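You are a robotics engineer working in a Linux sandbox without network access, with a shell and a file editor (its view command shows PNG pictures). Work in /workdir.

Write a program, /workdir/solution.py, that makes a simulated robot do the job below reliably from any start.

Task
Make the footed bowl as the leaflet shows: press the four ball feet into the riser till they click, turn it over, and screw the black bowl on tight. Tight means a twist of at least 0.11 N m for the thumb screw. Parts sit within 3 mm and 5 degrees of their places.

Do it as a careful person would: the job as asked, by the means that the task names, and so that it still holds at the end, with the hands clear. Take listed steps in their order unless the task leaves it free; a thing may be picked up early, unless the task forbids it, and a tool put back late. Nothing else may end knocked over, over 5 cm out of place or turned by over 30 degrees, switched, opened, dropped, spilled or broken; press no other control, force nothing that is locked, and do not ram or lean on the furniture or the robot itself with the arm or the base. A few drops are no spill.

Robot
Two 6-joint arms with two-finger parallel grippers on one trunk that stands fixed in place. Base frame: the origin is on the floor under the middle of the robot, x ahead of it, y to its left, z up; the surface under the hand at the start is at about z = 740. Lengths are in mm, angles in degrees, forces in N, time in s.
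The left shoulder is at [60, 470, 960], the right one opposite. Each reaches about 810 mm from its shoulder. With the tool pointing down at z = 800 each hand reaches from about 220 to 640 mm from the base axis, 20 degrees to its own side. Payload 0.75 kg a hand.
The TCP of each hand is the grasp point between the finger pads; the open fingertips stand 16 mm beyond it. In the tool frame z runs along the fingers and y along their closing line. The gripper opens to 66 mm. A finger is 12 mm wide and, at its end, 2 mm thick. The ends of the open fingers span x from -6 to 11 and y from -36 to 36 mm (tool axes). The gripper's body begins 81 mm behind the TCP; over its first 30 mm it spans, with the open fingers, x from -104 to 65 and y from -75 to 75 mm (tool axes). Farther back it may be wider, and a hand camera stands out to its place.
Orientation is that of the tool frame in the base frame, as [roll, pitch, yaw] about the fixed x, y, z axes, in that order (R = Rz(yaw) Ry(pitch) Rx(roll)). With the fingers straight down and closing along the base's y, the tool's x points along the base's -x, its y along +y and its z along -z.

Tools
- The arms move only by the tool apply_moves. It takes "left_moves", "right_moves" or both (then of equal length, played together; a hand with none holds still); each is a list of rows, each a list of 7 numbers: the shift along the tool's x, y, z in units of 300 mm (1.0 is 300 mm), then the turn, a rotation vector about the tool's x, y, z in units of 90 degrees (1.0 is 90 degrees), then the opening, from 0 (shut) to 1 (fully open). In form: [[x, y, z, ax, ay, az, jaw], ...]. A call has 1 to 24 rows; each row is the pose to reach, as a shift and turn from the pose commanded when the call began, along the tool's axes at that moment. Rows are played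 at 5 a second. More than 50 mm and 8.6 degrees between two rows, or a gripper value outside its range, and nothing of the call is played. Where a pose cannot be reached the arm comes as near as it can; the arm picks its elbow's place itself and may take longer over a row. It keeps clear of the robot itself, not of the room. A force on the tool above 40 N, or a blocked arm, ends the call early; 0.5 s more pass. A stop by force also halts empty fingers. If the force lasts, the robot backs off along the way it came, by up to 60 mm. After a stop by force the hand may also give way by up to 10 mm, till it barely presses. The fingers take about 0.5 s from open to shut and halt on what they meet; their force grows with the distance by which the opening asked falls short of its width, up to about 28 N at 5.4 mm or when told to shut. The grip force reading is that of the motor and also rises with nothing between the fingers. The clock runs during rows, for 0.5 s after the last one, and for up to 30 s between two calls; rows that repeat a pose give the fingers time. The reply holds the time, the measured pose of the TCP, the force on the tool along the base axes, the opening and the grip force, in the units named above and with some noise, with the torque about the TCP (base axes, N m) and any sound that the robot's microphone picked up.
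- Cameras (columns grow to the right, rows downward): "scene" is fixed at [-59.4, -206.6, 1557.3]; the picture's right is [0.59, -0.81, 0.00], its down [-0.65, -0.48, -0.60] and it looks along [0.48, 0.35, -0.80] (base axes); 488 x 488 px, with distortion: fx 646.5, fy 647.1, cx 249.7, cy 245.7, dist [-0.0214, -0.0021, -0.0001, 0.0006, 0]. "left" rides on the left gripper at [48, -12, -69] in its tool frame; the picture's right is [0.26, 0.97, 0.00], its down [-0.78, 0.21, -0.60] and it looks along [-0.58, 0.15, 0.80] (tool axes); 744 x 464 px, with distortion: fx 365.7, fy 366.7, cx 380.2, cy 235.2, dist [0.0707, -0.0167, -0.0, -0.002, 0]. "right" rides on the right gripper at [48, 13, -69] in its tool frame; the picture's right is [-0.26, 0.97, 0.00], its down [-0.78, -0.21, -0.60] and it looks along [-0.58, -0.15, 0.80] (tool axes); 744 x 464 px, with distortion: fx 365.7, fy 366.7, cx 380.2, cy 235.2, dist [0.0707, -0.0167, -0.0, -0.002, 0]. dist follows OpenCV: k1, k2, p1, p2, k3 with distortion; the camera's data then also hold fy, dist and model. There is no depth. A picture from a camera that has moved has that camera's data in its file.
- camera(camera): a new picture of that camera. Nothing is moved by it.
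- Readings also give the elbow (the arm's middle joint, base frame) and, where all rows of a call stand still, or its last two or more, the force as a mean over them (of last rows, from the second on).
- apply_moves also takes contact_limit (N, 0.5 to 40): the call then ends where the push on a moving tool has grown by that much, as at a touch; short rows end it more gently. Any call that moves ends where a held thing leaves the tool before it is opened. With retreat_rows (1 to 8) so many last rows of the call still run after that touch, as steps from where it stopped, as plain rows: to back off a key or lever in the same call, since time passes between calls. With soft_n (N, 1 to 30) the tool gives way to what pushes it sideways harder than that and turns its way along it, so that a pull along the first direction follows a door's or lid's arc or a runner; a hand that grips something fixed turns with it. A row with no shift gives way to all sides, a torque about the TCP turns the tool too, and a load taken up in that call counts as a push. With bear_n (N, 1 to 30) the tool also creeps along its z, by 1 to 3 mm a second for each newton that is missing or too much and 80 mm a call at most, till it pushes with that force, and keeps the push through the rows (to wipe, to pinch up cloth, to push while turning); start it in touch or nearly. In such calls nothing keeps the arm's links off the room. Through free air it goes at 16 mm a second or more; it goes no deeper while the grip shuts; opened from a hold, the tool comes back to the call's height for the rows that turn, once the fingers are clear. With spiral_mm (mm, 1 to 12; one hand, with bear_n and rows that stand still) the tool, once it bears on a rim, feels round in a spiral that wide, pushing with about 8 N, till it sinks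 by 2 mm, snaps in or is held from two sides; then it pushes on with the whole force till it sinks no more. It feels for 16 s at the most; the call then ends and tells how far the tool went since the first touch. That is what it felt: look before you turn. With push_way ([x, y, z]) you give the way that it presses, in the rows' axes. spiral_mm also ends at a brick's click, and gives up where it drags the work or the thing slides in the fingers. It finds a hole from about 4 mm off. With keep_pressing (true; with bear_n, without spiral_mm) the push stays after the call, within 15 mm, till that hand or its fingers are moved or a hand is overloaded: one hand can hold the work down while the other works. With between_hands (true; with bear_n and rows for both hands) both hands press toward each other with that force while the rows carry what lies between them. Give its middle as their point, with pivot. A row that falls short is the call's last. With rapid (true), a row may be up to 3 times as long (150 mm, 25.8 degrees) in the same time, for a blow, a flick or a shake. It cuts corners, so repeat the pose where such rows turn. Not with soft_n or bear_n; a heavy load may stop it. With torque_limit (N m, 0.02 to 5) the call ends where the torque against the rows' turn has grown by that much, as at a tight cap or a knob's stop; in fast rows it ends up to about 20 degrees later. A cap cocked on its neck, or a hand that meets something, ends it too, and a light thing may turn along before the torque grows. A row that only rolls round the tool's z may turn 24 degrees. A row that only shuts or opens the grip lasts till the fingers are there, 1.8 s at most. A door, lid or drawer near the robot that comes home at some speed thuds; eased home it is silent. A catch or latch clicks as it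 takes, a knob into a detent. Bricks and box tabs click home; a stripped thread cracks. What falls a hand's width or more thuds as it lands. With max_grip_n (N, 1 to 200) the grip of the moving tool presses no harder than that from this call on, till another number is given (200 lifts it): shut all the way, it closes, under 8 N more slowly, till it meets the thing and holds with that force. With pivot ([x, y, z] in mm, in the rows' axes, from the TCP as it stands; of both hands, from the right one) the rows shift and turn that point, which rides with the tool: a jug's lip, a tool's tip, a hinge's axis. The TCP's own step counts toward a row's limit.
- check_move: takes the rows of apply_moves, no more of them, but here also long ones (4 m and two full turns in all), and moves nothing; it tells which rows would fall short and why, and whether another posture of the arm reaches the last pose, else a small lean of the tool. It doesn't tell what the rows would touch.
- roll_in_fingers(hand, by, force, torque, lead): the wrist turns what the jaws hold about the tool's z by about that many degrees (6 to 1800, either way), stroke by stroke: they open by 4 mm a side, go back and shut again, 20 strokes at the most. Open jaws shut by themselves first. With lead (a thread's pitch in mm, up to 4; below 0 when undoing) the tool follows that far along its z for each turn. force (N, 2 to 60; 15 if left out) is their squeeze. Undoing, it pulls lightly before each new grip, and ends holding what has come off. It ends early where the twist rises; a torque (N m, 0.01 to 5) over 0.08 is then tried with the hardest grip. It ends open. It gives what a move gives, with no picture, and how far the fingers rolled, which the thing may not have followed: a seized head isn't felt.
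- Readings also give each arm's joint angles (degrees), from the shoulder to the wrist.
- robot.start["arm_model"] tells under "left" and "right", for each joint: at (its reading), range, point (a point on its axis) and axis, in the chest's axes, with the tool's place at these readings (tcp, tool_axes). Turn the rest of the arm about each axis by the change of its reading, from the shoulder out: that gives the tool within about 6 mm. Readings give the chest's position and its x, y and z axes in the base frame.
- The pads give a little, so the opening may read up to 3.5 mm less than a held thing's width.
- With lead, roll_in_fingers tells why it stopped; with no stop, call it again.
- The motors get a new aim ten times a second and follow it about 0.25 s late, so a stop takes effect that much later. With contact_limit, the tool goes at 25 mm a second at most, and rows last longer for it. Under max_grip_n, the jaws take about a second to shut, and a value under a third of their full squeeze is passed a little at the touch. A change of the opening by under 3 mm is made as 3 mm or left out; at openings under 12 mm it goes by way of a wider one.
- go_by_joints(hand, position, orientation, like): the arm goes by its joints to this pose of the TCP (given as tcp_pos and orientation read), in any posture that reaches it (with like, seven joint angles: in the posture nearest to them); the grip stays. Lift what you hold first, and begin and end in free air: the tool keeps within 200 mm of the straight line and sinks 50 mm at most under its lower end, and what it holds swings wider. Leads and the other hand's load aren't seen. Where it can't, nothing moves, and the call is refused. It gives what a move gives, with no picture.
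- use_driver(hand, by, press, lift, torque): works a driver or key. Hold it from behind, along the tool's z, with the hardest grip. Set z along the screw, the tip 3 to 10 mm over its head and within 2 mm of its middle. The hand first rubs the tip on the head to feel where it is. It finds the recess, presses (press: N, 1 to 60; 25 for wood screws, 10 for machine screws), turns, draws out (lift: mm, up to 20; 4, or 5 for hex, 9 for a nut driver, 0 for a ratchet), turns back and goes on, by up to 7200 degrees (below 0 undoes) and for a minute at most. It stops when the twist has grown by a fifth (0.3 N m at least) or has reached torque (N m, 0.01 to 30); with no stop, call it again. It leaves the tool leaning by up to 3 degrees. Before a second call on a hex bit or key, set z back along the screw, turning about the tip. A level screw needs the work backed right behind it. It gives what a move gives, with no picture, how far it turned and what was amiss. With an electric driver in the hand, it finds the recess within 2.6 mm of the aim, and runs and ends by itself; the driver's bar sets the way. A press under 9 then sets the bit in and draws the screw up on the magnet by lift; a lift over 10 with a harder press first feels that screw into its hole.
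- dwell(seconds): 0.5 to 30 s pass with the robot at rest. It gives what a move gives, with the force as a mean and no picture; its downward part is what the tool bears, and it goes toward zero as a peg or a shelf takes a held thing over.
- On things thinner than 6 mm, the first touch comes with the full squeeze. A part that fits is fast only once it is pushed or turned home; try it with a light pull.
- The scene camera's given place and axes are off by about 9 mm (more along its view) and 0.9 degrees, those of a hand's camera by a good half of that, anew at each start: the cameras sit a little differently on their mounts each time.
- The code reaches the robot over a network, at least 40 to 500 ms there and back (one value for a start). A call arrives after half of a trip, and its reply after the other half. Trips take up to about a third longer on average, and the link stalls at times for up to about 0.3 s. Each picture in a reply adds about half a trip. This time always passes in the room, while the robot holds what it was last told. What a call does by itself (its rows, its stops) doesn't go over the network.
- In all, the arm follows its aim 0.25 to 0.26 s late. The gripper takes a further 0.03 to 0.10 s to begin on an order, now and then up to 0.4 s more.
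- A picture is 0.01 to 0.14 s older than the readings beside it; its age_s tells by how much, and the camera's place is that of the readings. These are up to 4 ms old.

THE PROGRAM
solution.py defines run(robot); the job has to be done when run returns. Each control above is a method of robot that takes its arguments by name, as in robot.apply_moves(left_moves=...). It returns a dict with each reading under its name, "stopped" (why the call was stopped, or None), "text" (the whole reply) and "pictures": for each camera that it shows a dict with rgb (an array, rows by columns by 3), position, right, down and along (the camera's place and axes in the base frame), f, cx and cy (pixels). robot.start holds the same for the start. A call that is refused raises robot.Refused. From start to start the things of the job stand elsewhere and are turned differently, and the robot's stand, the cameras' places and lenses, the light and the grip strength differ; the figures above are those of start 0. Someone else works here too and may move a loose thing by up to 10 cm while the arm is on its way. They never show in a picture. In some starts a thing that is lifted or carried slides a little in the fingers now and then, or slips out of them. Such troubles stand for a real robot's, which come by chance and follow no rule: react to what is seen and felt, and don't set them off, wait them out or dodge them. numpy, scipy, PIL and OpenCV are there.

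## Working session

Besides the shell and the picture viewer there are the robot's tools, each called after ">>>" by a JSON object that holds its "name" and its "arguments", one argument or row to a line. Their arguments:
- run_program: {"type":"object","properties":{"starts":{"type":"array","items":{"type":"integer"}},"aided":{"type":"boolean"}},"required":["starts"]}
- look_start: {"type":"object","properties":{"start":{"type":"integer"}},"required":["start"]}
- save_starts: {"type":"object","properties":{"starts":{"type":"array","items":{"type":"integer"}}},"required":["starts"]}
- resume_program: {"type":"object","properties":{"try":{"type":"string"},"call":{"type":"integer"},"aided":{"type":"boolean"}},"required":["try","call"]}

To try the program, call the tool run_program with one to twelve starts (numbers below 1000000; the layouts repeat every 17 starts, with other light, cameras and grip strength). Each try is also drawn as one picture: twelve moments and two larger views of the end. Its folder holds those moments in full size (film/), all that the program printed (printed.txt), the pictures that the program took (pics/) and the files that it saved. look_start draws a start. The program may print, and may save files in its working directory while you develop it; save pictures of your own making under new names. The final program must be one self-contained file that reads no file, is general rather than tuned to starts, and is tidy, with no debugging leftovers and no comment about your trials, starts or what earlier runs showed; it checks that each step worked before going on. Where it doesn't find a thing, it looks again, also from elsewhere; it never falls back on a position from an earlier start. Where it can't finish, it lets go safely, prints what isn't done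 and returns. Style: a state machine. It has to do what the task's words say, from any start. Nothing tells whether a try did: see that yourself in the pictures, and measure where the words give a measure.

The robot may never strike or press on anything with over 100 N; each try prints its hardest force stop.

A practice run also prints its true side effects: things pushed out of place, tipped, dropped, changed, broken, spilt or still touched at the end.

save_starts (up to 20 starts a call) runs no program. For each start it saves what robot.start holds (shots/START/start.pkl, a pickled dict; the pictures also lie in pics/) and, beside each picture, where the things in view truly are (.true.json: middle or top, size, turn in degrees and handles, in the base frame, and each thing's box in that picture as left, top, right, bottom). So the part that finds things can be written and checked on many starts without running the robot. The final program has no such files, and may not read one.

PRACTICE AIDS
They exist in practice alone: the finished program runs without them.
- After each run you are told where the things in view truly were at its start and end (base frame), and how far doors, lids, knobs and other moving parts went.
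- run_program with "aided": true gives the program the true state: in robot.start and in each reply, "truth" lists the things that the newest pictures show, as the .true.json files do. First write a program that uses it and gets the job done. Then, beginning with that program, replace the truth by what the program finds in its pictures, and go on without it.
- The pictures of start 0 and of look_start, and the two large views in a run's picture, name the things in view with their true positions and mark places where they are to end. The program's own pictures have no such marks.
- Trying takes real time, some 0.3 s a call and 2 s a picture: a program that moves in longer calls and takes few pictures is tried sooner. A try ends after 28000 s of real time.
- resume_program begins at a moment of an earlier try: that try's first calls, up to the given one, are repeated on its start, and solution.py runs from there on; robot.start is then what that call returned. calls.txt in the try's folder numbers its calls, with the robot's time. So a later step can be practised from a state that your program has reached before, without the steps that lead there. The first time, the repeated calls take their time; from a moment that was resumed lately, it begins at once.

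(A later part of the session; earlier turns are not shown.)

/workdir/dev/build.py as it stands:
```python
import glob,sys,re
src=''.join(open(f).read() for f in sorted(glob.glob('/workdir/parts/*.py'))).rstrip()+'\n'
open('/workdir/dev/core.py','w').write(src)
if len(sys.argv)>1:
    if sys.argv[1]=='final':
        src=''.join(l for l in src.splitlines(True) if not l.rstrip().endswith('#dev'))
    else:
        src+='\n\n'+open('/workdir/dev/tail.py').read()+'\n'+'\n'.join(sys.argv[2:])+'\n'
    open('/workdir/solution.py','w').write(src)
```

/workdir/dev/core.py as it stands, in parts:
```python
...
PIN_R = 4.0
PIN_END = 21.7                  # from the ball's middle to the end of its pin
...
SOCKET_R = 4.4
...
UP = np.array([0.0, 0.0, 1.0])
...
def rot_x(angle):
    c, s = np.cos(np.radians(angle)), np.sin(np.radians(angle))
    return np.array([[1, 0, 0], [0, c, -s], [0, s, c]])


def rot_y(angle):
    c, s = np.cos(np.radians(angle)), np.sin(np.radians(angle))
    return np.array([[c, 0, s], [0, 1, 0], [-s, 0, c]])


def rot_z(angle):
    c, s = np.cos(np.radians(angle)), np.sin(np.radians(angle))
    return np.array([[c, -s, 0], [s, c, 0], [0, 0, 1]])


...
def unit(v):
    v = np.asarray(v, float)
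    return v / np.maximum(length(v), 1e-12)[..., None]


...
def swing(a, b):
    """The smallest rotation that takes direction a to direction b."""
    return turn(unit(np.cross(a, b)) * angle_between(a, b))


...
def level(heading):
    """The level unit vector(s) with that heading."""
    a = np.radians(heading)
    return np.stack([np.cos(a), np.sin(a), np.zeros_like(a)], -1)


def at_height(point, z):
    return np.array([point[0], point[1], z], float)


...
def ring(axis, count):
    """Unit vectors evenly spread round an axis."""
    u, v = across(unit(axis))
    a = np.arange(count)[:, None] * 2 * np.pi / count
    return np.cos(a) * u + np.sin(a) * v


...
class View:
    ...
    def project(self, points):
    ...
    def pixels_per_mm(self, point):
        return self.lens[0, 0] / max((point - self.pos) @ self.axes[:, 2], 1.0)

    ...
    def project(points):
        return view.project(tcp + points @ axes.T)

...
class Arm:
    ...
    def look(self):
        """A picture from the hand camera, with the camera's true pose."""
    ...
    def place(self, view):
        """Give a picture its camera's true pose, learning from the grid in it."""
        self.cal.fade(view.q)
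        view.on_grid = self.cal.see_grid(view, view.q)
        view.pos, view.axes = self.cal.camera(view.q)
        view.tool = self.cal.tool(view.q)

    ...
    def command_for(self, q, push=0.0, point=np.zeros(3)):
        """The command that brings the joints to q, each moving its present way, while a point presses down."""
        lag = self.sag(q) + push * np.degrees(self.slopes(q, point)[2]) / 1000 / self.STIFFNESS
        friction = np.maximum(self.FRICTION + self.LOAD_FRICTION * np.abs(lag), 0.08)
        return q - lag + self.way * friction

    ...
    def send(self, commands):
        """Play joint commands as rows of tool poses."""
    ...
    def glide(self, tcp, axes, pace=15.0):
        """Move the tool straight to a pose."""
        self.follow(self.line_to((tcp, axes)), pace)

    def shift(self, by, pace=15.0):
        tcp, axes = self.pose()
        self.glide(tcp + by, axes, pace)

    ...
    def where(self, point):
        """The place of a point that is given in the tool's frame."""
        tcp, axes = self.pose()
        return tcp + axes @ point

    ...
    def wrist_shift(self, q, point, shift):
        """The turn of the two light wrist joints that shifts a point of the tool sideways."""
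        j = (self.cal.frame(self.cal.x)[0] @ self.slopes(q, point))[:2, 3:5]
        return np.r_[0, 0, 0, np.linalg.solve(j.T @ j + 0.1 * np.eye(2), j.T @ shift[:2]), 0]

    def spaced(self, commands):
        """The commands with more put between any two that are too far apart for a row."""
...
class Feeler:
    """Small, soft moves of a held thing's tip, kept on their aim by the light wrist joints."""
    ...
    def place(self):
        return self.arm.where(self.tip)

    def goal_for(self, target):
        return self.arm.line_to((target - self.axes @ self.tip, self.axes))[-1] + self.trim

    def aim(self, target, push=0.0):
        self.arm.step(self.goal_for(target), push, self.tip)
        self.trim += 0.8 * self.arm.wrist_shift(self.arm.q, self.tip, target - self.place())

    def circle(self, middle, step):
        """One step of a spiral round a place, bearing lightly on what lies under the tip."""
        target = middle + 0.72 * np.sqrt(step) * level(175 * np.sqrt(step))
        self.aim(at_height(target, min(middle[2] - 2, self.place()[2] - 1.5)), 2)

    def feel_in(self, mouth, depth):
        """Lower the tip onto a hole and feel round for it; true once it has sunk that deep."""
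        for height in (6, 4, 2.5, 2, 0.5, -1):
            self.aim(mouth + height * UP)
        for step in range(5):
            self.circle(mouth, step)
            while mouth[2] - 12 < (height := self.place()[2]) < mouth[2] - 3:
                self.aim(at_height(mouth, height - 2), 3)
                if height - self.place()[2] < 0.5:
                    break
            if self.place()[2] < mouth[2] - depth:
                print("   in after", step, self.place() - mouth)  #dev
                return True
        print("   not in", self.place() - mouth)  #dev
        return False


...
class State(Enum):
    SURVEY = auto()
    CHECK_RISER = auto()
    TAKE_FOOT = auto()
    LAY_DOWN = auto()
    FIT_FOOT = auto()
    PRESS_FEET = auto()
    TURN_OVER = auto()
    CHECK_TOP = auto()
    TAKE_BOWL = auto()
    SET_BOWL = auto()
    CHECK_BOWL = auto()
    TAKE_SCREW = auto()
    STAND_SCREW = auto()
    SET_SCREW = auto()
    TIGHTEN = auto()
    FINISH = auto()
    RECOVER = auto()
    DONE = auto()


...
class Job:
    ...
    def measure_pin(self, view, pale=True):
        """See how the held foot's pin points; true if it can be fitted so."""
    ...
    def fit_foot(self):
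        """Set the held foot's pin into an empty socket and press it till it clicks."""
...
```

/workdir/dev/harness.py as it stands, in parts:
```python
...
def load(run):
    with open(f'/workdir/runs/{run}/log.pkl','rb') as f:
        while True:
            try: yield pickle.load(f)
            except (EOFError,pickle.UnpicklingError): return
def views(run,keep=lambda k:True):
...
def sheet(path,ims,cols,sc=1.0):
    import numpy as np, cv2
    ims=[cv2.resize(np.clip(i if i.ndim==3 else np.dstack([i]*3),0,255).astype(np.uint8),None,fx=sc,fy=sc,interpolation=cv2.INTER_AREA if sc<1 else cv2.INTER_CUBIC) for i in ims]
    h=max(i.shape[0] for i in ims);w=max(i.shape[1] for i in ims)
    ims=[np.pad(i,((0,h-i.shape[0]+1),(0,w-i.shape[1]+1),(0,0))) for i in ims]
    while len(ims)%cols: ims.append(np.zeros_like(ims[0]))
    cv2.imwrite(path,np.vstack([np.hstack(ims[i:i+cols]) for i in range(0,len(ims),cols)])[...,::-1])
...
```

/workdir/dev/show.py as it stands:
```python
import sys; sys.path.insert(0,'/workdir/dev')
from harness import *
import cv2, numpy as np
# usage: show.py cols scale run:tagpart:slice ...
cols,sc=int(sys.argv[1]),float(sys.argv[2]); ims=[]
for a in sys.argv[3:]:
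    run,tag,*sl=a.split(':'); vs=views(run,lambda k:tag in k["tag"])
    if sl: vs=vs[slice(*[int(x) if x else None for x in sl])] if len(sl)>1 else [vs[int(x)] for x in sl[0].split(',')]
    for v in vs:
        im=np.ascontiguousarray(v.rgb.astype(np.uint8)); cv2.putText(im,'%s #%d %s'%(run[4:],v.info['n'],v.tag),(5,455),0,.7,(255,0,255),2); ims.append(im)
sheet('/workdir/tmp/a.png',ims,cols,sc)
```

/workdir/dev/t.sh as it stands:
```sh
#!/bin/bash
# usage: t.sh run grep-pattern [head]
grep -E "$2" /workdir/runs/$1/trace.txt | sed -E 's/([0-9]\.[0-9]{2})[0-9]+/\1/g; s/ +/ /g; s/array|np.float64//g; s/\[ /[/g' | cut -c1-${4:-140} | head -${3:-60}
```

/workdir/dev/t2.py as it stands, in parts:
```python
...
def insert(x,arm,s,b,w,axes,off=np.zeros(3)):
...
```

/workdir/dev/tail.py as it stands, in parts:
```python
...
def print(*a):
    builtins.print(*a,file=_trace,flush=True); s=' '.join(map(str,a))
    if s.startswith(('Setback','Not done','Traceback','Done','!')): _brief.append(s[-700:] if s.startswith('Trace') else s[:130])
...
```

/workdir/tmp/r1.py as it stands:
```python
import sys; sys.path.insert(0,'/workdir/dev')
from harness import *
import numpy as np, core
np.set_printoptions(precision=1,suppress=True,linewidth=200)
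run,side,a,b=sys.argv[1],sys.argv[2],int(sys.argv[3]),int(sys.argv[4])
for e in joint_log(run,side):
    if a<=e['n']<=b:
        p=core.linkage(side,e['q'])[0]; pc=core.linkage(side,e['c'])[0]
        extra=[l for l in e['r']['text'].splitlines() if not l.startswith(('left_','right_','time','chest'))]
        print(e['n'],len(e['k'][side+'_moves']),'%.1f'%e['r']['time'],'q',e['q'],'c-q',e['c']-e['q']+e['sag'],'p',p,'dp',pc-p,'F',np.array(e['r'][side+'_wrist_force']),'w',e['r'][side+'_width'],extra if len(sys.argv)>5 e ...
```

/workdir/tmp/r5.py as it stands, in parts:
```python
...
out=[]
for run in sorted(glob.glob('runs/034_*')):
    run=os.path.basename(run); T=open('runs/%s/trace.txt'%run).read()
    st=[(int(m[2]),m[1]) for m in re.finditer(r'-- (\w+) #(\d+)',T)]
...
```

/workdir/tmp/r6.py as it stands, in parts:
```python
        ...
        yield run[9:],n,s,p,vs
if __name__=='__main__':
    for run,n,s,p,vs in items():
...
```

```bash
cd /workdir; dev/t.sh 035_start16 '.' 24 130; python3 dev/show.py 3 0.66 035_start16:feel_in:0,1,2 ; python3 - <<'E'
import sys; sys.path.insert(0,'/workdir/dev')
from harness import *
import numpy as np
np.set_printoptions(precision=1,suppress=True,linewidth=220)
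for name,k,r in load('035_start16'):
    if name=='go_by_joints': print(k,r.get('refused'))
    if name=='apply_moves' and r['time']<285: print(r['left_joint angles'],r['left_tcp_pos'])
print([(v.tag[:8],v.on_grid) for v in views('035_start16')])
E
```

```text
 socket [416.3 25.7 767. ] gap 35.4 cost 0.4
 hole [416.1 25.7 767. ]
 in hand [4. 0.4 9. ] [5.6 -0.2 5.7] alpha 35.0 side -0.2 score 1.3
cam [-72.5 29.9 76.9] q [58.3 40.2 86.5 -40.4 26.6 61.5]
h2 bel [0.7 -0.5 4.7] true [-1.8 0.9 5.1] tilt 3 yaw 137.0 | sock err [-5.6 16.6 0. ] F [0.8 -0.5 1.3] 45.0 -88.0
h-1 bel [1. -1.8 2.5] true [-1.8 -1.1 3.1] tilt 3 yaw 137.0 | sock err [-5.6 16.6 0. ] F [-0.1 1.2 1.2] 45.0 -88.0
c0 bel [0.6 -0.2 -0.1] true [-1.8 0.9 0.1] tilt 3 yaw 137.0 | sock err [-5.6 16.6 0. ] F [-0.9 -0.9 5. ] 45.0 -88.0
c1 bel [-0.7 0.5 0. ] true [-1.8 0.9 0.1] tilt 4 yaw 138.0 | sock err [-4.6 16.6 0. ] F [2.3 -1.5 1.8] 45.0 -88.0
c2 bel [-2.9 -1.2 -0.1] true [-4.8 -0.1 0.1] tilt 4 yaw 137.0 | sock err [-4.6 16.6 0. ] F [-0.7 4.5 4.8] 45.0 -88.0
c3 bel [-1. -1.5 0.2] true [-3.8 -1.1 0.1] tilt 4 yaw 136.0 | sock err [-5.6 16.6 0. ] F [-3.5 3.4 4.2] 45.0 -88.0
c4 bel [-0.8 -1.6 0. ] true [-3.8 -1.1 0.1] tilt 4 yaw 136.0 | sock err [-5.6 16.6 0. ] F [-1.3 -0.5 4.3] 45.0 -88.0
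 hole [416.5 25.3 767. ]
 in hand [4. 0.5 9. ] [5.5 -0.1 5.7] alpha 36.2 side -0.7 score 1.3
h2 bel [0.9 -0. 5.8] true [-2.8 1.9 4.1] tilt 2 yaw 136.0 | sock err [-5.7 17.6 0. ] F [-0.2 -0.8 1.9] 45.0 -88.0
h-1 bel [0.1 -1.4 -0.1] true [-1.8 0.9 0.1] tilt 2 yaw 136.0 | sock err [-5.7 17.6 0. ] F [-0.7 -0.2 1.4] 45.0 -88.0
c0 bel [0.7 -0.2 -0.1] true [-2.8 0.9 0.1] tilt 3 yaw 136.0 | sock err [-5.7 16.6 0. ] F [-0.1 0.2 5.4] 45.0 -88.0
c1 bel [-0.3 0.5 -0. ] true [-2.8 0.9 0.1] tilt 3 yaw 137.0 | sock err [-5.7 16.6 0. ] F [2.2 -2.7 0.4] 45.0 -88.0
c2 bel [-2.4 -1.8 0. ] true [-5.8 -1.1 0.1] tilt 3 yaw 136.0 | sock err [-5.7 16.6 0. ] F [-1.4 4.3 2.7] 45.0 -88.0
c3 bel [-0.8 -2. -0. ] true [-3.8 -1.1 0.1] tilt 2 yaw 135.0 | sock err [-5.7 16.6 0. ] F [-3.9 2.8 4.2] 45.0 -88.0
c4 bel [2.8 1.3 0.3] true [-0.8 1.9 0.1] tilt 3 yaw 136.0 | sock err [-5.7 16.6 0. ] F [1.8 -1.4 -0.5] 45.0 -88.0
[57.3, 39.5, 0.0, 81.4, -95.0, -19.3, -18.2] [357.3, -115.2, 897.8]
{'hand': 'left', 'position': [415.7266299442036, -41.87406201640219, 890.1896615511534], 'orientation': [150.93688990536933, 44.0666106667803, 97.74120703613175], 'like': [58.98818060458591, 34.151449674043036, 0.0, 87.88336306743723, -56.890249262438275, 14.242679224209482, 39.20276815104754]} it found no way there; nothing moved
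[('fit_foot', True), ('feel_int', True), ('pr<feel_', True), ('pr<feel_', True), ('pr<feel_', True), ('pr<feel_', True), ('pr<feel_', True), ('pr<feel_', True), ('pr<feel_', True), ('feel_int', True), ('pr<feel_', True), ('pr<feel_', True), ('pr<feel_', True), ('pr<feel_', True), ('pr<feel_', True), ('pr<feel_', True), ('pr<feel_', True)]
```

View /workdir/tmp/a.png

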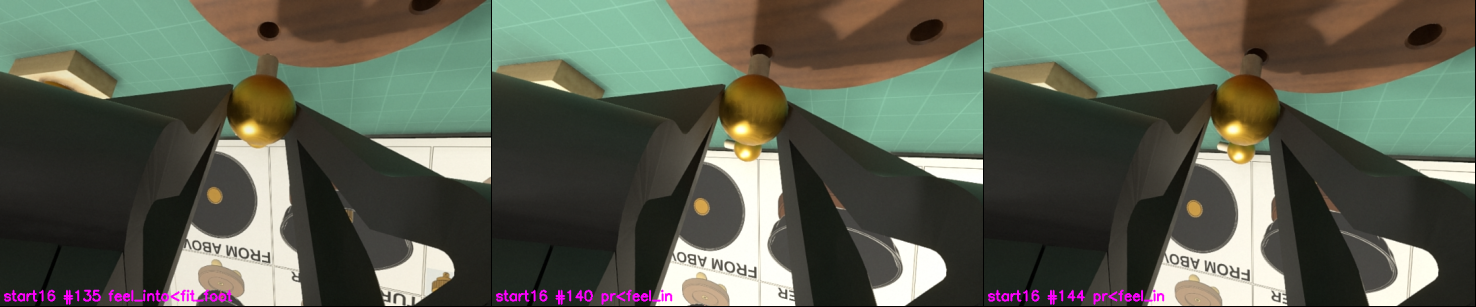

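```bash
cd /workdir; sed -n '/^def fit_hole/,/^def socket_places/p' parts/32_riser.py | head -60; cat > tmp/r9.py <<'E'
import sys; sys.path.insert(0,'/workdir/dev')
from harness import *
import numpy as np, core, cv2
from core import *
np.set_printoptions(precision=1,suppress=True,linewidth=220)
ims=[]
def crop(v,at,circles,h=16,S=400):
    c=v.project(at).astype(int); h=int(h*v.pixels_per_mm(at))
    im=np.pad(np.clip(255*(v.rgb/255)**.55,0,255).astype(np.uint8),((h,h),(h,h),(0,0)))[c[1]:c[1]+2*h,c[0]:c[0]+2*h]
    im=cv2.resize(im,(S,S),interpolation=cv2.INTER_CUBIC)
    for pts,col in circles:
        for q in (v.project(pts)-c+h+.5)*S/2/h-.5: cv2.circle(im,tuple(q.round().astype(int)),1,col,-1)
    cv2.putText(im,'#%d'%v.info['n'],(3,15),0,.5,(255,0,255)); ims.append(im)
if __name__=='__main__':
  vs=views('035_start16',lambda k:'feel_in' in k['tag'])
  mouth=np.array([416.1,25.7,767]); cen=np.array([4,.4,9]); way=rot_y(35)@UP
  for i in (0,1,3,5,7,15):
    v=vs[i]; tcp,ax=v.tool; tip=tcp+ax@(cen+PIN_END*way); print(v.info['n'],tip-mouth)
    crop(v,mouth+7*UP,[(mouth+SOCKET_R*ring(UP,24),(255,0,0)),(tip+PIN_R*ring(ax@way,24),(0,255,0))])
  sheet('tmp/a.png',ims,3,1)
E
python3 tmp/r9.py
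```

```text
def fit_hole(view, guess, radius):
    """The middle of a dark hole in a level face, within 3 mm of a guess, or None."""
    middle = guess
    for reach in (2.5, 1.2):
        edges, sound = hole_edges(view, middle, radius, reach, 24)
        if sound.sum() < 13:
            return None
        fit = least_squares(lambda c: np.r_[length(edges[sound, :2] - c[:2]) - c[2], c[2] - radius],
                            [*middle[:2], radius], loss="cauchy", f_scale=0.2)
        middle = at_height(fit.x, guess[2])
    return middle if np.sum(np.abs(fit.fun) < 0.5) >= 12 and abs(fit.x[2] - radius) < 0.9 else None


def find_hole(view, guess, radius, slack):
    """The middle of a dark hole in a level face, within `slack` mm of a guess, or None."""
    places, grey = level_grid(guess, slack, 0.7), np.log(view.soft[..., 0] + 10)
    inner, outer = (sample(grey, view.project(places[:, None] + r * ring(UP, 12))) for r in (radius - 1.5, radius + 1.8))
    scores = np.percentile(outer - inner, 30, axis=1)
    return fit_hole(view, places[scores.argmax()], radius) if scores.max() > 0.1 else None


def socket_places(top, heading):
135 [ 0.6  1.5 15.5]
140 [ 0.3 -0.1  4.7]
146 [ 0.1  0.4 -0.3]
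150 [-3.5 -0.8 -0.3]
154 [-1.1 -1.4 -0.4]
176 [ 2.7  1.6 -0.1]
```

View /workdir/tmp/a.png

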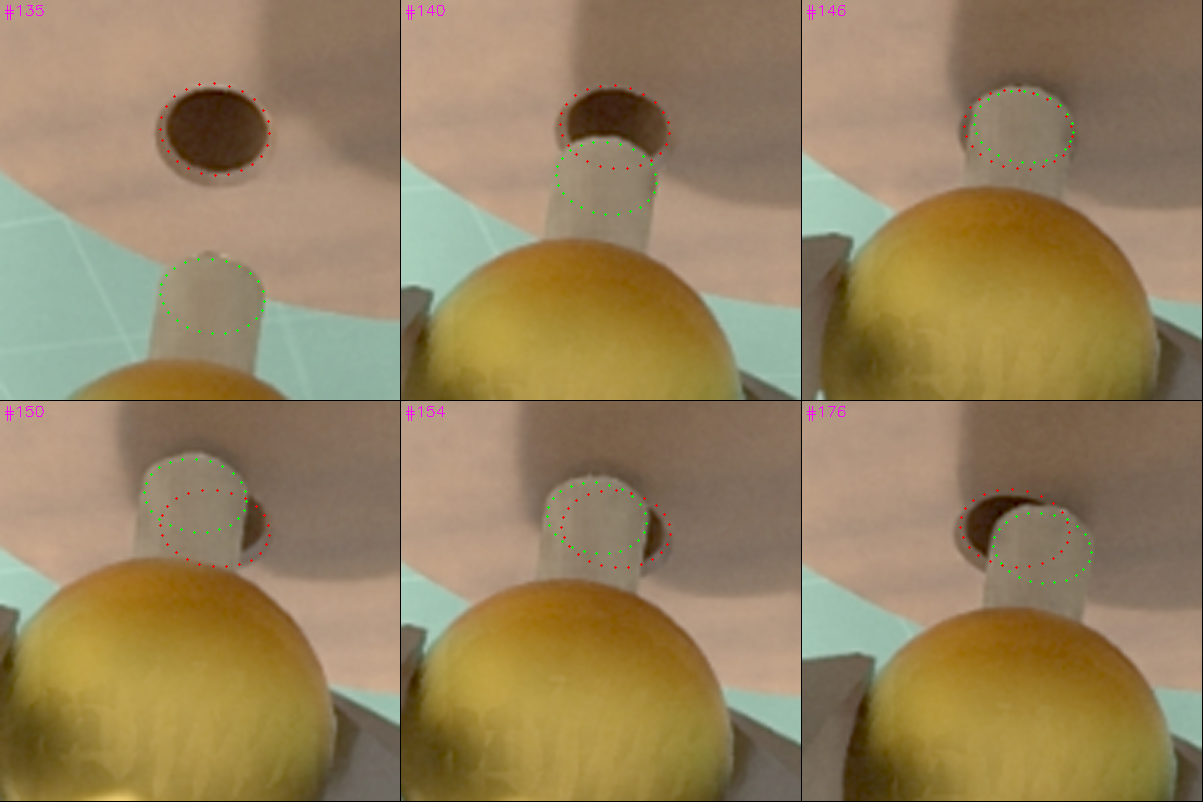

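```bash
cd /workdir; cat > tmp/r10.py <<'E'
import sys,glob,os,re; sys.path.insert(0,'/workdir/dev')
from harness import *
import numpy as np, core
from core import *
np.set_printoptions(precision=1,suppress=True,linewidth=220)
num=lambda s:np.array([float(x) for x in re.findall(r'-?\d+\.\d*',s)])
R=[]
for run in sorted(glob.glob('runs/034_*')):
    run=os.path.basename(run); vs=views(run,lambda k:k['tag']=='feel_into<fit_foot'); i=-1; st=None; out=[]
    for l in open('runs/%s/trace.txt'%run):
        if l.startswith('-- '): st=l.split()[1]; att=-1
        if st!='FIT_FOOT': continue
        if l.startswith('   socket') and 'None' not in l: m=num(l)[:3]
        if l.startswith('   hole'):
            i+=1; att+=1
            if 'None' not in l: m=num(l)
        if 'in after' in l:
            d=num(l[l.index('['):])+0.6*np.sqrt(att)*level(137.5*att); v=vs[i]; away=unit((m-v.pos)*[1,1,0]); side=np.cross(UP,away)
            R.append((d@away,d@side,att,int(l.split()[2]))); out.append('(%.1f %.1f a%d s%d)'%R[-1])
    print(run[-2:],*out)
R=np.array(R); print(np.median(R,0),R.mean(0),R.std(0))
E
python3 tmp/r10.py
```

```text
15 (0.2 0.4 a0 s0) (1.0 -1.0 a0 s2) (0.3 -3.0 a0 s4)
16 (2.4 1.1 a2 s4) (0.4 -1.0 a5 s3) (-1.3 1.2 a0 s3) (2.5 0.3 a2 s4)
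18 (-0.9 -1.2 a1 s2) (0.6 0.4 a0 s0) (-0.8 -1.2 a0 s4) (1.9 -0.2 a7 s4)
19 (-0.5 1.5 a0 s4)
21 (1.3 -0.2 a0 s2) (-1.4 -1.0 a0 s4)
24 (0.8 0.7 a0 s0) (0.2 -0.6 a0 s1) (0.9 2.2 a3 s2) (-0.3 0.3 a0 s3)
25 (0.2 2.6 a0 s1) (0.1 -0.2 a0 s2) (0.3 1.2 a0 s1) (2.0 0.5 a7 s4)
27 (-1.1 -0.1 a0 s0) (0.6 -1.2 a0 s0) (0.2 -0.5 a0 s4) (1.3 0.5 a0 s0)
31 (0.9 0.2 a0 s0) (-1.9 -0.8 a0 s0) (0.9 -0.0 a2 s0) (-0.4 -3.3 a5 s4) (0.3 -0.8 a0 s0)
39 (-0.4 -0.6 a0 s2) (-0.4 -0.5 a0 s0) (1.3 -0.7 a0 s3) (0.9 -0.5 a0 s0)
[ 0.3 -0.2  0.   2. ] [ 0.3 -0.2  1.   1.9] [1.  1.2 2.  1.6]
```

```bash
cd /workdir; grep -n "rows=\|\.step(" parts/*.py | cut -c1-150; cat > tmp/exp_fit2.py <<'E'
def EXPERIMENT(job):
    import itertools
    def stir_aim(self,target,push,stir,rounds=1):
        arm=self.arm; q=self.goal_for(target)
        arm.way = np.where(np.abs(q - arm.goal) > 0.03, np.sign(q - arm.goal), arm.way)
        arm.goal = np.where(np.abs(q - arm.goal) > 0.03, q, arm.goal)
        c=arm.command_for(q,push,self.tip)
        det=[arm.wrist_shift(arm.q,self.tip,stir*level(a)) for a in np.arange(0,360*rounds+1,60.)] if stir else []
        arm.send(arm.spaced([(arm.aimed+c)/2,*(c+d for d in det),c]))
        self.trim += 0.8 * arm.wrist_shift(arm.q, self.tip, target - self.place())
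    def feel(self,mouth,depth,kind):
        for height in (6, 4, 2.5, 2, 0.5, -1): self.aim(mouth + height * UP)
        for step in range(5):
            target = mouth + 0.72 * np.sqrt(step) * level(175 * np.sqrt(step))
            if kind=='peck' and step:
                self.aim(target+1.5*UP); self.aim(target+0.5*UP)
            stir_aim(self,at_height(target, min(mouth[2] - 2, self.place()[2] - 1.5)),2,{'s1':1.5,'s3':3.0}.get(kind,0))
            while mouth[2] - 12 < (height := self.place()[2]) < mouth[2] - 3:
                self.aim(at_height(mouth, height - 2), 3)
                if height - self.place()[2] < 0.5 or self.place()[2] < mouth[2] - depth: break
            if self.place()[2] < mouth[2] - depth: return step
        return 'x'
    res={}
    def feel_into(mouth,axes,depth,locate):
        held=job.held; arm=held.arm
        for kind in ['old','s1','s3','peck']*6:
            arm.glide(mouth + 14.5 * UP - axes @ held.tip, axes, 6)
            view = arm.look(); seen = locate(view, mouth); mouth = mouth if seen is None else seen
            job.measure_pin(view, pale=False)
            axes = swing(axes @ held.way, -UP) @ axes
            arm.glide(mouth + 9 * UP - axes @ held.tip, axes, 6)
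            tip = Feeler(arm, axes, held.tip); arm.clicked=False
            r=feel(tip,mouth,depth,kind); res.setdefault(kind,[]).append(r); print(kind,r,tip.place()-mouth,mouth)
            _brief[:]=[str(res)]
            if arm.clicked or abs(held.way[1])>0.3: break
            arm.shift((mouth[2]+8-tip.place()[2]) * UP, 6)
        raise Halt
    job.feel_into=feel_into
    job.fit_foot()
E
python3 dev/build.py dev 'RESUME="034_start16/128_FIT_FOOT"' "$(cat tmp/exp_fit2.py)"
```

```text
parts/40_arm.py:272:    def step(self, q, push=0.0, point=np.zeros(3), rows=1):
parts/40_arm.py:312:    def grip(self, opening, rows=2):
parts/40_arm.py:337:        self.arm.step(self.goal_for(target), push, self.tip)
parts/60_job.py:428:            arm.step(goal)
parts/60_job.py:552:            arm.step(goal, push, point)
parts/60_job.py:554:        arm.step(goal)
parts/60_job.py:1003:                arm.step(arm.goal, share * push, TWIST_GRIP)
parts/60_job.py:1006:            arm.step(arm.goal)
```

>>> {"name": "resume_program", "arguments": {
  "try": "034_start16",
  "call": 128
}}

```text
start 16: the program ran to its end; ended at 858 s after 414 calls; force stops 0; side effects: ball foot is still touched; picture: runs/036_start16/film.png
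truly, at the start (base frame, mm): round riser middle [394.0, 35.0, 758.0], turned -88.0 degrees; black bowl middle [440.0, 272.0, 774.0], turned 105.0 degrees; ball foot middle [293.0, 212.0, 760.0], turned 21.0 degrees; ball foot middle [255.0, -324.0, 751.0], turned -21.0 degrees; ball foot middle [537.0, -35.0, 760.0], turned -32.0 degrees; ball foot middle [410.0, -126.0, 760.0], turned -72.0 degrees; thumb screw middle [450.0, -153.0, 770.0], turned -88.0 degrees; bowl project board middle [484.0, 38.0, 752.0], turned -88.0 degrees; bowl leaflet middle [657.0, 43.0, 882.0], turned -88.0 degrees
truly, at the end (base frame, mm): round riser middle [365.0, 57.0, 758.0], turned -89.0 degrees; black bowl middle [440.0, 272.0, 774.0], turned 105.0 degrees; ball foot middle [537.0, -35.0, 760.0], turned -32.0 degrees; ball foot middle [393.0, 33.0, 793.0], turned 137.0 degrees; thumb screw middle [450.0, -153.0, 770.0], turned -88.0 degrees; bowl project board middle [484.0, 38.0, 752.0], turned -88.0 degrees; bowl leaflet middle [657.0, 43.0, 882.0], turned -88.0 degrees; teal t-shirt middle [428.0, -488.0, 772.0], its own corners (two of the hem, then the upper outer ends) [[403.0, -516.0, 741.0], [414.0, -457.0, 741.0], [398.0, -398.0, 741.0], [473.0, -533.0, 741.0]], the middle of its top edge [443.0, -465.0, 801.0], 19% lying open
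REFUSED go_by_joints it found no way there; nothing moved
{'old': [3, 'x', 'x', 'x', 'x', 'x'], 's1': ['x', 'x', 'x', 'x', 'x', 'x'], 's3': ['x', 'x', 'x', 'x', 'x', 'x'], 'peck': ['x', 'x', 'x', 'x', 'x', 'x']}
```

```bash
cd /workdir; dev/t.sh 036_start16 '^(old|s1|s3|peck)|in hand' 30 100;  python3 tmp/r1.py 036_start16 left 0 1000 >/dev/null; cat > tmp/r11.py <<'E'
import sys; sys.path.insert(0,'/workdir/dev')
from harness import *
import numpy as np, core
from core import *
np.set_printoptions(precision=1,suppress=True,linewidth=220)
cen=np.array([4,.4,9]); way=rot_y(35)@UP; n=128
for name,k,r in list(load(sys.argv[1]))[1:]:
    if name.startswith('note'): continue
    n+=1
    if int(sys.argv[2])<=n<=int(sys.argv[3]) and name=='apply_moves':
        ro,pi,ya=r['left_orientation']; R=rot_z(ya)@rot_y(pi)@rot_x(ro)
        print(n,len(k['left_moves']),np.array(r['left_tcp_pos'])+R@(cen+PIN_END*way),np.array(r['left_wrist_force']),np.delete(r['left_joint angles'],2))
E
python3 tmp/r11.py 036_start16 152 185 | sed 's/  */ /g'
```

```text
 in hand [3.7 0.3 8.8] [4.9 -0.2 6.4] alpha 35.0 side -0.3 score 1.3
old 3 [-0.1 -0.2 -7.5] [416.2 25.8 767. ]
 in hand [3.7 0.3 8.8] [4.8 -0.1 6.6] alpha 34.3 side -0.2 score 1.3
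s1 x [1.2 1. -1.1] [414.1 27.7 767. ]
s3 x [1. 1.1 -1.2] [412.2 29.2 767. ]
peck x [2.1 0.6 -0.8] [410.9 30.8 767. ]
old x [4. 2.2 0. ] [410.5 31.4 767. ]
 in hand [3.8 0.3 8.9] [4.1 0.2 8.3] alpha 34.5 side -0.6 score 1.4
s1 x [2. 2.5 -0.4] [410.5 31.4 767. ]
 in hand [3.4 0.3 8.7] [4.8 -0.2 5.7] alpha 34.9 side -0.5 score 1.3
s3 x [4.2 3.2 1. ] [409.6 32.7 767. ]
 in hand [3.4 0.3 8.7] [4.8 -0.2 5.7] alpha 36.3 side -0.5 score 1.3
peck x [1.7 0.7 -1.4] [405.9 32.1 767. ]
 in hand [3.4 0.3 8.7] [4.7 -0.2 5.8] alpha 36.3 side -0.5 score 1.3
old x [0.9 -0.2 1.4] [405.2 33.3 767. ]
 in hand [3.4 0.3 8.7] [4.7 -0.1 5.9] alpha 36.6 side -0.4 score 1.3
s1 x [1.9 0.6 -0.1] [404.6 32.9 767. ]
 in hand [3.3 0.3 8.7] [4.7 -0.2 5.8] alpha 38.1 side 0.1 score 1.3
s3 x [2.7 2.5 0.2] [403.4 32.9 767. ]
 in hand [3.2 0.3 8.6] [4.6 -0.2 5.8] alpha 38.9 side 0.3 score 1.4
peck x [1.4 0.7 -1. ] [401.9 32.8 767. ]
 in hand [3.2 0.4 8.6] [4.6 -0.1 5.6] alpha 38.2 side 0.2 score 1.4
old x [3.8 0.3 0.8] [401.1 34.1 767. ]
 in hand [3.1 0.4 8.6] [4.5 -0.1 5.6] alpha 37.9 side 0.1 score 1.5
s1 x [2.5 1.2 -0.3] [401. 34.3 767. ]
 in hand [3.1 0.4 8.5] [4.5 -0.1 5.5] alpha 39.7 side 0.2 score 1.5
s3 x [1.6 1.5 -0.8] [399.2 35.8 767. ]
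 in hand [2.9 0.3 8.4] [4.3 -0.2 5.4] alpha 41.6 side 0.5 score 1.5
peck x [1.4 0.4 -0.1] [396.5 37.7 767. ]
 in hand [2.8 0.3 8.4] [4.3 -0.2 5.5] alpha 43.3 side 0.4 score 2.0
152 4 [417.2 4.5 781.3] [-0.7 0.4 0.5] [ 58.3 39.9 86.4 -39.4 27. 60.3]
153 2 [416.8 5.4 776.9] [-0.1 1.5 1.5] [ 58.3 40.3 86.4 -39.4 26.9 61. ]
154 2 [415. 4.3 774.3] [-1.4 1.9 1.7] [ 58.2 40.6 86.4 -38.4 26.5 61.1]
155 2 [416.2 5.4 773. ] [-0.4 1. 0.6] [ 58.1 40.7 86.3 -38.6 26.6 61.1]
156 2 [414.6 6.2 771.4] [-1. 1.3 1.2] [ 58.1 40.8 86.3 -37.8 26.7 61.1]
157 2 [416.5 5.3 771.3] [-0.9 1.7 1.3] [ 58.1 41. 86.3 -39. 26.4 62.2]
158 2 [415. 6.2 767.6] [-1. 2.4 1.9] [ 58.1 41.3 86.3 -38.4 26.5 62.2]
159 9 [415.9 5.6 766.7] [-0.2 0.3 2.8] [ 57.9 41.4 86.2 -38.1 26. 61.8]
160 9 [410.7 4.1 767.3] [ 2.7 -3.1 0.9] [ 58.3 41.1 86.6 -37.8 26.1 62.1]
161 9 [413.1 3.5 766.7] [-0.1 2.1 4.5] [ 58.6 41.5 86.2 -39.8 26.4 61.7]
162 9 [416.8 4.8 767. ] [-1.9 0.4 5.6] [ 58.3 41.7 85.9 -40.1 26.5 61.7]
163 9 [416. 6.4 766.3] [ 3.4 -4.9 -0.5] [ 58. 41.5 86.3 -39. 26.1 61.1]
164 5 [418.3 8.6 776. ] [ 0. 0. -1.2] [ 57.8 40.3 86.4 -38. 27.1 59.6]
165 5 [414.9 4.8 783.1] [ 0.7 -0.3 -1.1] [ 58.4 39.6 86.3 -38. 27.7 59.4]
167 5 [412.7 6.3 778.5] [0. 0. 1.] [ 58.5 39.7 87. -38.7 27. 60. ]
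168 2 [412.5 6.4 776.1] [ 0.5 -0.6 0.4] [ 58.5 40. 87.1 -39.1 26.8 60.5]
169 2 [412.2 6.8 774. ] [ 0.8 -1. 1.7] [ 58.5 40.1 87.3 -39.6 26.5 61. ]
170 2 [413.5 7.5 772.2] [ 1. -0.2 1.3] [ 58.5 40.4 87.3 -41. 26.4 62.4]
171 2 [412.4 6. 771.5] [ 0.6 -1.4 1. ] [ 58.5 40.5 87.4 -40.7 25.8 62.4]
172 2 [411.9 8.5 769. ] [ 0.6 -0.2 1. ] [ 58.6 40.6 87.5 -41. 26.3 62.5]
173 2 [412.6 7.7 767.6] [-0.7 1.2 0.5] [ 58.6 40.9 87.5 -42. 26. 63.1]
174 9 [414.2 6.5 767.4] [ 1.4 -1.4 2. ] [ 58.5 41.1 87.5 -42.5 25.4 63.1]
175 9 [411.9 6.3 768.7] [ 1.4 -2.2 -1.1] [ 58.6 40.7 87.6 -41.3 25.7 62.9]
176 9 [412.1 6.2 766.6] [-0.9 1.9 0.5] [ 58.7 41.2 87.2 -41.7 26. 62.5]
177 9 [418.8 6.7 767.8] [-1.7 2.8 5.1] [ 58.1 41.3 86.8 -41.8 25.5 62.2]
178 9 [413.8 8.2 766.2] [ 1.1 -3.5 -1. ] [ 57.9 41. 87.2 -38.4 25.6 61.7]
179 5 [415.5 8.2 778.3] [-0.1 -1.1 -2.4] [ 57.7 39.6 87.2 -37.2 26.3 60.2]
180 4 [413. 7.3 784.1] [-0.1 0.7 -2.7] [ 58.4 39. 87.1 -38. 27.5 59.2]
182 5 [411.5 7.5 779.6] [1.2 0. 0.6] [ 58.5 39.2 88. -39.8 26.4 61.5]
183 2 [411.2 8. 776.5] [ 1.5 -0.5 1.1] [ 58.5 39.6 88. -40.4 26.2 62.1]
184 2 [411.3 8.1 774.3] [ 0.3 -0.4 0.5] [ 58.5 39.8 88. -40.6 26.1 62.3]
185 2 [410.9 8.2 773.1] [ 1.3 -0.9 1.1] [ 58.6 39.9 88.2 -40.9 25.8 62.7]
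```

```bash
cd /workdir; python3 - <<'E'
s=open('tmp/exp_fit2.py').read()
a=s.index("    def feel(self"); b=s.index("    res={}")
s=s[:a]+'''    def feel(self,mouth,depth,kind):
        for height in (6, 4, 2.5, 2, 0.5, -1): self.aim(mouth + height * UP)
        zs=[]
        for step in range(5 if kind[0]=='p' else 3):
            target = mouth + 0.72 * np.sqrt(step) * level(175 * np.sqrt(step))
            if kind[0]=='k':
                if step:
                    for h in (2.5,1.5,0.5,-1): self.aim(target+h*UP)
                goal=self.goal_for(at_height(self.place(), min(mouth[2]-2,self.place()[2]-1.5)))
                for push in (3,6,9):
                    self.arm.step(goal,push,self.tip); zs.append((self.place()[2]-mouth[2]).round(1))
                    if self.place()[2]<mouth[2]-3: break
            else:
                stir_aim(self,at_height(target, min(mouth[2] - 2, self.place()[2] - 1.5)),float(kind[1]),1.5*(kind[-1]=='s')); zs.append((self.place()[2]-mouth[2]).round(1))
            while mouth[2] - 12 < (height := self.place()[2]) < mouth[2] - 3:
                if self.place()[2] < mouth[2] - depth: break
                self.aim(at_height(mouth, height - 2), 4)
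                if height - self.place()[2] < 0.5 : break
            if self.place()[2] < mouth[2] - depth: print(*zs); return step
        print(*zs)
        return 'x'
'''+s[b:]
s=s.replace("['old','s1','s3','peck']*6","['p6','k','p6s','p9']*4")
open('tmp/exp_fit3.py','w').write(s)
E
python3 dev/build.py dev 'RESUME="034_start16/128_FIT_FOOT"' "$(cat tmp/exp_fit3.py)"
```

```text
(no output)
```

>>> {"name": "resume_program", "arguments": {
  "try": "034_start16",
  "call": 128
}}

```text
start 16: the program ran to its end; ended at 657 s after 293 calls; force stops 0; side effects: ball foot is still touched; picture: runs/037_start16/film.png
truly, at the start (base frame, mm): round riser middle [394.0, 35.0, 758.0], turned -88.0 degrees; black bowl middle [440.0, 272.0, 774.0], turned 105.0 degrees; ball foot middle [293.0, 212.0, 760.0], turned 21.0 degrees; ball foot middle [255.0, -324.0, 751.0], turned -21.0 degrees; ball foot middle [537.0, -35.0, 760.0], turned -32.0 degrees; ball foot middle [410.0, -126.0, 760.0], turned -72.0 degrees; thumb screw middle [450.0, -153.0, 770.0], turned -88.0 degrees; bowl project board middle [484.0, 38.0, 752.0], turned -88.0 degrees; bowl leaflet middle [657.0, 43.0, 882.0], turned -88.0 degrees
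truly, at the end (base frame, mm): round riser middle [385.0, 51.0, 758.0], turned -87.0 degrees; black bowl middle [440.0, 272.0, 774.0], turned 105.0 degrees; ball foot middle [301.0, 209.0, 759.0], turned 0.0 degrees; ball foot middle [537.0, -35.0, 760.0], turned -32.0 degrees; ball foot middle [410.0, 27.0, 794.0], turned 137.0 degrees; thumb screw middle [450.0, -153.0, 770.0], turned -88.0 degrees; bowl project board middle [484.0, 38.0, 752.0], turned -88.0 degrees; bowl leaflet middle [657.0, 44.0, 882.0], turned -88.0 degrees; teal t-shirt middle [428.0, -488.0, 772.0], its own corners (two of the hem, then the upper outer ends) [[403.0, -516.0, 741.0], [414.0, -457.0, 741.0], [398.0, -398.0, 741.0], [473.0, -533.0, 741.0]], the middle of its top edge [443.0, -465.0, 801.0], 19% lying open
REFUSED go_by_joints it found no way there; nothing moved
{'p6': [3, 'x', 'x', 'x'], 'k': ['x', 'x', 'x', 'x'], 'p6s': [4, 'x', 'x', 'x'], 'p9': ['x', 'x', 'x', 'x']}
```

```bash
cd /workdir; dev/t.sh 037_start16 '.' 60 100 | sed 's/\[.*\] alpha/alpha/' | paste - - - | cut -c1-200
```

```text
 socket [416.3 25.7 767. ] gap 35.4 cost 0.4	 in hand alpha 35.3 side -0.2 score 1.3	-0.7 -0.9 -1.1 -5.8
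p6 3 [0.3 -0.6 -8.2] [416.8 25.2 767. ]	 in hand alpha 34.3 side -0.2 score 1.3	0.1 0.1 0.1 0.2 0.2 0.1 0.1 -0.0 -0.0
k x [0.8 -1. -0. ] [415.4 26.4 767. ]	-0.3 -0.0 0.1 -1.2 -8.0	p6s 4 [1.2 5.7 -8. ] [414.2 28.2 767. ]
 in hand alpha 33.9 side -1.1 score 1.5	-0.1 -0.1 -0.2 -0.2 -0.3	p9 x [0.6 -0.5 -0.3] [412.6 35.7 767. ]
 in hand alpha 34.7 side -1.3 score 1.3	-0.2 -0.3 -0.2 -0.5 -0.0	p6 x [4.9 1.5 -0. ] [412.5 35.8 767. ]
 in hand alpha 36.0 side -2.1 score 1.3	0.0 -0.1 -0.0 -0.1 -0.1 -0.1 -0.2 -0.3 -0.3	k x [-0.3 -0.6 -0.3] [412.5 35.8 767. ]
 in hand alpha 33.3 side -3.1 score 1.4	-0.4 -0.2 -0.4 -0.5 -0.8	p6s x [0.6 -1.3 -0.8] [412.5 35.8 767. ]
 in hand alpha 35.4 side -3.3 score 1.3	-0.1 -0.1 -0.1 -0.4 -0.6	p9 x [1.3 -0.4 -0.6] [411.3 36.3 767. ]
 in hand alpha 39.9 side -4.0 score 1.1	-0.2 -0.3 -0.3 -0.3 -0.2	p6 x [5.5 3.9 -0.2] [411.7 36.4 767. ]
 in hand alpha 39.6 side -4.3 score 1.5	-0.2 -0.2 -0.3 -0.1 -0.2 -0.2 -0.3 -0.3 -0.2	k x [-1.3 -0.1 -0.2] [411.4 36.7 767. ]
 in hand alpha 39.7 side -5.0 score 1.4	-0.1 -0.1 -0.1 -1.2 -2.1	p6s x [2.9 1.2 -2.1] [411.6 37.1 767. ]
 in hand alpha 42.0 side -6.3 score 1.8	-0.3 -0.3 -0.2 -0.4 -0.6	p9 x [0.2 -0.6 -0.6] [409.3 40.9 767. ]
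 in hand alpha 42.2 side -6.6 score 2.0	-0.1 0.1 0.1 -0.0 -0.0	p6 x [0.4 -0.7 -0. ] [409.3 40.7 767. ]
 in hand alpha 44.0 side -7.1 score 1.8	-0.4 -0.4 -0.4 0.0 0.0 -0.0 0.1 0.1 0.1	k x [-0.8 -1.5 0.1] [409.2 41.3 767. ]
 in hand alpha 43.3 side -7.3 score 2.0	0.4 0.3 0.2 0.3 0.1	p6s x [0.1 -0.8 0.1] [408.9 41.6 767. ]
0.4 0.4 0.5 0.4 0.4	p9 x [-0. -0.5 0.4] [408.5 41.4 767. ]	
```

```bash
cd /workdir; python3 - <<'E'
s=open('tmp/exp_fit2.py').read()
s=s.replace("['old','s1','s3','peck']*6","[1.6,0.8,2.4]*5").replace("r=feel(tip,mouth,depth,kind)","r=feel(tip,mouth+kind*unit((mouth-view.pos)*[1,1,0]),depth,kind)")
open('tmp/exp_fit4.py','w').write(s)
E
python3 dev/build.py dev 'RESUME="034_start16/128_FIT_FOOT"' "$(cat tmp/exp_fit4.py)"
```

```text
(no output)
```

>>> {"name": "resume_program", "arguments": {
  "try": "034_start16",
  "call": 128
}}

```text
start 16: the program ran to its end; ended at 566 s after 238 calls; force stops 0; side effects: ball foot is still touched; picture: runs/038_start16/film.png
truly, at the start (base frame, mm): round riser middle [394.0, 35.0, 758.0], turned -88.0 degrees; black bowl middle [440.0, 272.0, 774.0], turned 105.0 degrees; ball foot middle [293.0, 212.0, 760.0], turned 21.0 degrees; ball foot middle [255.0, -324.0, 751.0], turned -21.0 degrees; ball foot middle [537.0, -35.0, 760.0], turned -32.0 degrees; ball foot middle [410.0, -126.0, 760.0], turned -72.0 degrees; thumb screw middle [450.0, -153.0, 770.0], turned -88.0 degrees; bowl project board middle [484.0, 38.0, 752.0], turned -88.0 degrees; bowl leaflet middle [657.0, 43.0, 882.0], turned -88.0 degrees
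truly, at the end (base frame, mm): round riser middle [384.0, 45.0, 758.0], turned -100.0 degrees; black bowl middle [440.0, 272.0, 774.0], turned 105.0 degrees; ball foot middle [301.0, 209.0, 759.0], turned 0.0 degrees; ball foot middle [537.0, -35.0, 760.0], turned -32.0 degrees; ball foot middle [407.0, 13.0, 794.0], turned 136.0 degrees; thumb screw middle [450.0, -153.0, 770.0], turned -88.0 degrees; bowl project board middle [484.0, 38.0, 752.0], turned -88.0 degrees; bowl leaflet middle [657.0, 43.0, 882.0], turned -88.0 degrees; teal t-shirt middle [428.0, -488.0, 772.0], its own corners (two of the hem, then the upper outer ends) [[403.0, -516.0, 741.0], [414.0, -457.0, 741.0], [398.0, -398.0, 741.0], [473.0, -533.0, 741.0]], the middle of its top edge [443.0, -465.0, 801.0], 19% lying open
REFUSED go_by_joints it found no way there; nothing moved
{1.6: [3, 4, 3, 'x', 4], 0.8: [0, 'x', 'x', 'x', 'x'], 2.4: [3, 'x', 4, 4, 'x']}
```

```bash
cd /workdir; dev/t.sh 038_start16 '^[012]' 60 100 | paste - - - | cut -c1-200; python3 dev/build.py dev 'RESUME="034_start25/128_FIT_FOOT"' "$(cat tmp/exp_fit4.py)"
```

```text
1.6 3 [1.6 0.1 -8.2] [416.2 25.8 767. ]	0.8 0 [-1. 0.5 -8.3] [416.2 25.8 767. ]	2.4 3 [2.5 -1.1 -6.7] [414.3 26.4 767. ]
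1.6 4 [0.9 0. -6.4] [415. 27.3 767. ]	0.8 x [4.5 0.4 -0. ] [412.9 28.3 767. ]	2.4 x [2.4 -1.2 -1.6] [413.4 28.1 767. ]
1.6 3 [1.1 0.1 -7.8] [413. 27.7 767. ]	0.8 x [1.8 -1.9 -0.6] [411.4 29.6 767. ]	2.4 4 [0.6 -1.3 -6.4] [409.8 29.4 767. ]
1.6 x [3. -1.1 0.3] [407.1 29.5 767. ]	0.8 x [1.6 -1.4 -1.4] [406.8 29.2 767. ]	2.4 4 [1.7 -1.4 -7. ] [405.4 30.1 767. ]
1.6 4 [0.1 -1.3 -6.2] [403.5 29.7 767. ]	0.8 x [2.1 -0.3 -1.3] [399.7 30.2 767. ]	2.4 x [4.1 -1.2 -2.5] [399.3 30.4 767. ]
```

>>> {"name": "resume_program", "arguments": {
  "try": "034_start25",
  "call": 128
}}

```text
start 25: the program ran to its end; ended at 457 s after 197 calls; force stops 0; side effects: ball foot is still touched; picture: runs/039_start25/film.png
truly, at the start (base frame, mm): round riser middle [423.0, 141.0, 758.0], turned -87.0 degrees; black bowl middle [363.0, 346.0, 774.0], turned 98.0 degrees; ball foot middle [334.0, 185.0, 760.0], turned 120.0 degrees; ball foot middle [553.0, 191.0, 760.0], turned 72.0 degrees; ball foot middle [569.0, -105.0, 760.0], turned -8.0 degrees; ball foot middle [438.0, -206.0, 757.0], turned 160.0 degrees; thumb screw middle [483.0, -46.0, 770.0], turned -87.0 degrees; bowl project board middle [513.0, 146.0, 752.0], turned -87.0 degrees; bowl leaflet middle [687.0, 154.0, 882.0], turned -87.0 degrees
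truly, at the end (base frame, mm): round riser middle [422.0, 150.0, 758.0], turned -70.0 degrees; black bowl middle [363.0, 346.0, 774.0], turned 98.0 degrees; ball foot middle [457.0, 133.0, 773.0], turned 98.0 degrees; ball foot middle [440.0, 184.0, 790.0], turned -154.0 degrees; ball foot middle [569.0, -104.0, 760.0], turned -9.0 degrees; ball foot middle [438.0, -206.0, 757.0], turned 160.0 degrees; thumb screw middle [483.0, -46.0, 770.0], turned -87.0 degrees; bowl project board middle [513.0, 146.0, 752.0], turned -87.0 degrees; bowl leaflet middle [687.0, 154.0, 882.0], turned -87.0 degrees; teal t-shirt middle [478.0, -439.0, 772.0], its own corners (two of the hem, then the upper outer ends) [[453.0, -466.0, 741.0], [463.0, -407.0, 741.0], [448.0, -348.0, 741.0], [522.0, -483.0, 741.0]], the middle of its top edge [493.0, -415.0, 801.0], 19% lying open
{1.6: [0, 0, 0, 1, 0], 0.8: ['x', 'x', 0, 'x', 'x'], 2.4: [0, 0, 0, 1, 0]}
```

```bash
cd /workdir; dev/t.sh 039_start25 '^[012]' 60 100 | paste - - - | cut -c1-200; for s in 27 39 31; do grep -E "^-- FIT" runs/034_start$s/trace.txt | tr '\n' ' '; echo; done; sed -i 's/\[1.6,0.8,2.4\]\*5/[1.6,0,0.8,2.4]*4/' tmp/exp_fit4.py;  python3 dev/build.py dev 'RESUME="034_start39/'$(ls runs/034_start39 | grep FIT | head -1 | sed 's/.state//')'"' "$(cat tmp/exp_fit4.py)"; grep ^RESUME solution.py
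```

```text
1.6 0 [1.4 0.4 -9.8] [460.9 140.1 767. ]	0.8 x [1.6 -0.5 -0.5] [459. 141.8 767. ]	2.4 0 [2.2 2.1 -10.3] [459.4 141.6 767. ]
1.6 0 [1.9 0.9 -10.3] [458.6 143.9 767. ]	0.8 x [3. -0.4 -0.8] [457.4 145.6 767. ]	2.4 0 [2.3 0.1 -9.7] [458.9 145.3 767. ]
1.6 0 [1.8 -0.7 -10.3] [457.6 147.3 767. ]	0.8 0 [0.8 1.2 -9.3] [455.7 147.3 767. ]	2.4 0 [2.6 0.4 -10.1] [452.9 150.4 767. ]
1.6 1 [0.2 0.4 -10.3] [452.5 150.1 767. ]	0.8 x [1.6 -0.4 -0.8] [449.2 150. 767. ]	2.4 1 [0.6 1. -10.1] [448.8 150.3 767. ]
1.6 0 [2. 0.9 -10.3] [446. 152.7 767. ]	0.8 x [1.4 -0.3 -0.6] [444.6 153.1 767. ]	2.4 0 [3.9 0.2 -9.3] [444.4 153.3 767. ]
-- FIT_FOOT #81 t171 -- FIT_FOOT #136 t271 -- FIT_FOOT #202 t398 -- FIT_FOOT #295 t557 
-- FIT_FOOT #62 t128 -- FIT_FOOT #129 t236 -- FIT_FOOT #192 t358 -- FIT_FOOT #263 t484 
-- FIT_FOOT #85 t156 -- FIT_FOOT #128 t216 -- FIT_FOOT #213 t351 -- FIT_FOOT #354 t565 -- FIT_FOOT #481 t714 
RESUME=None; STOP=None; _trace=open('trace.txt','w'); _brief=[]
RESUME="034_start39/062_FIT_FOOT"
```

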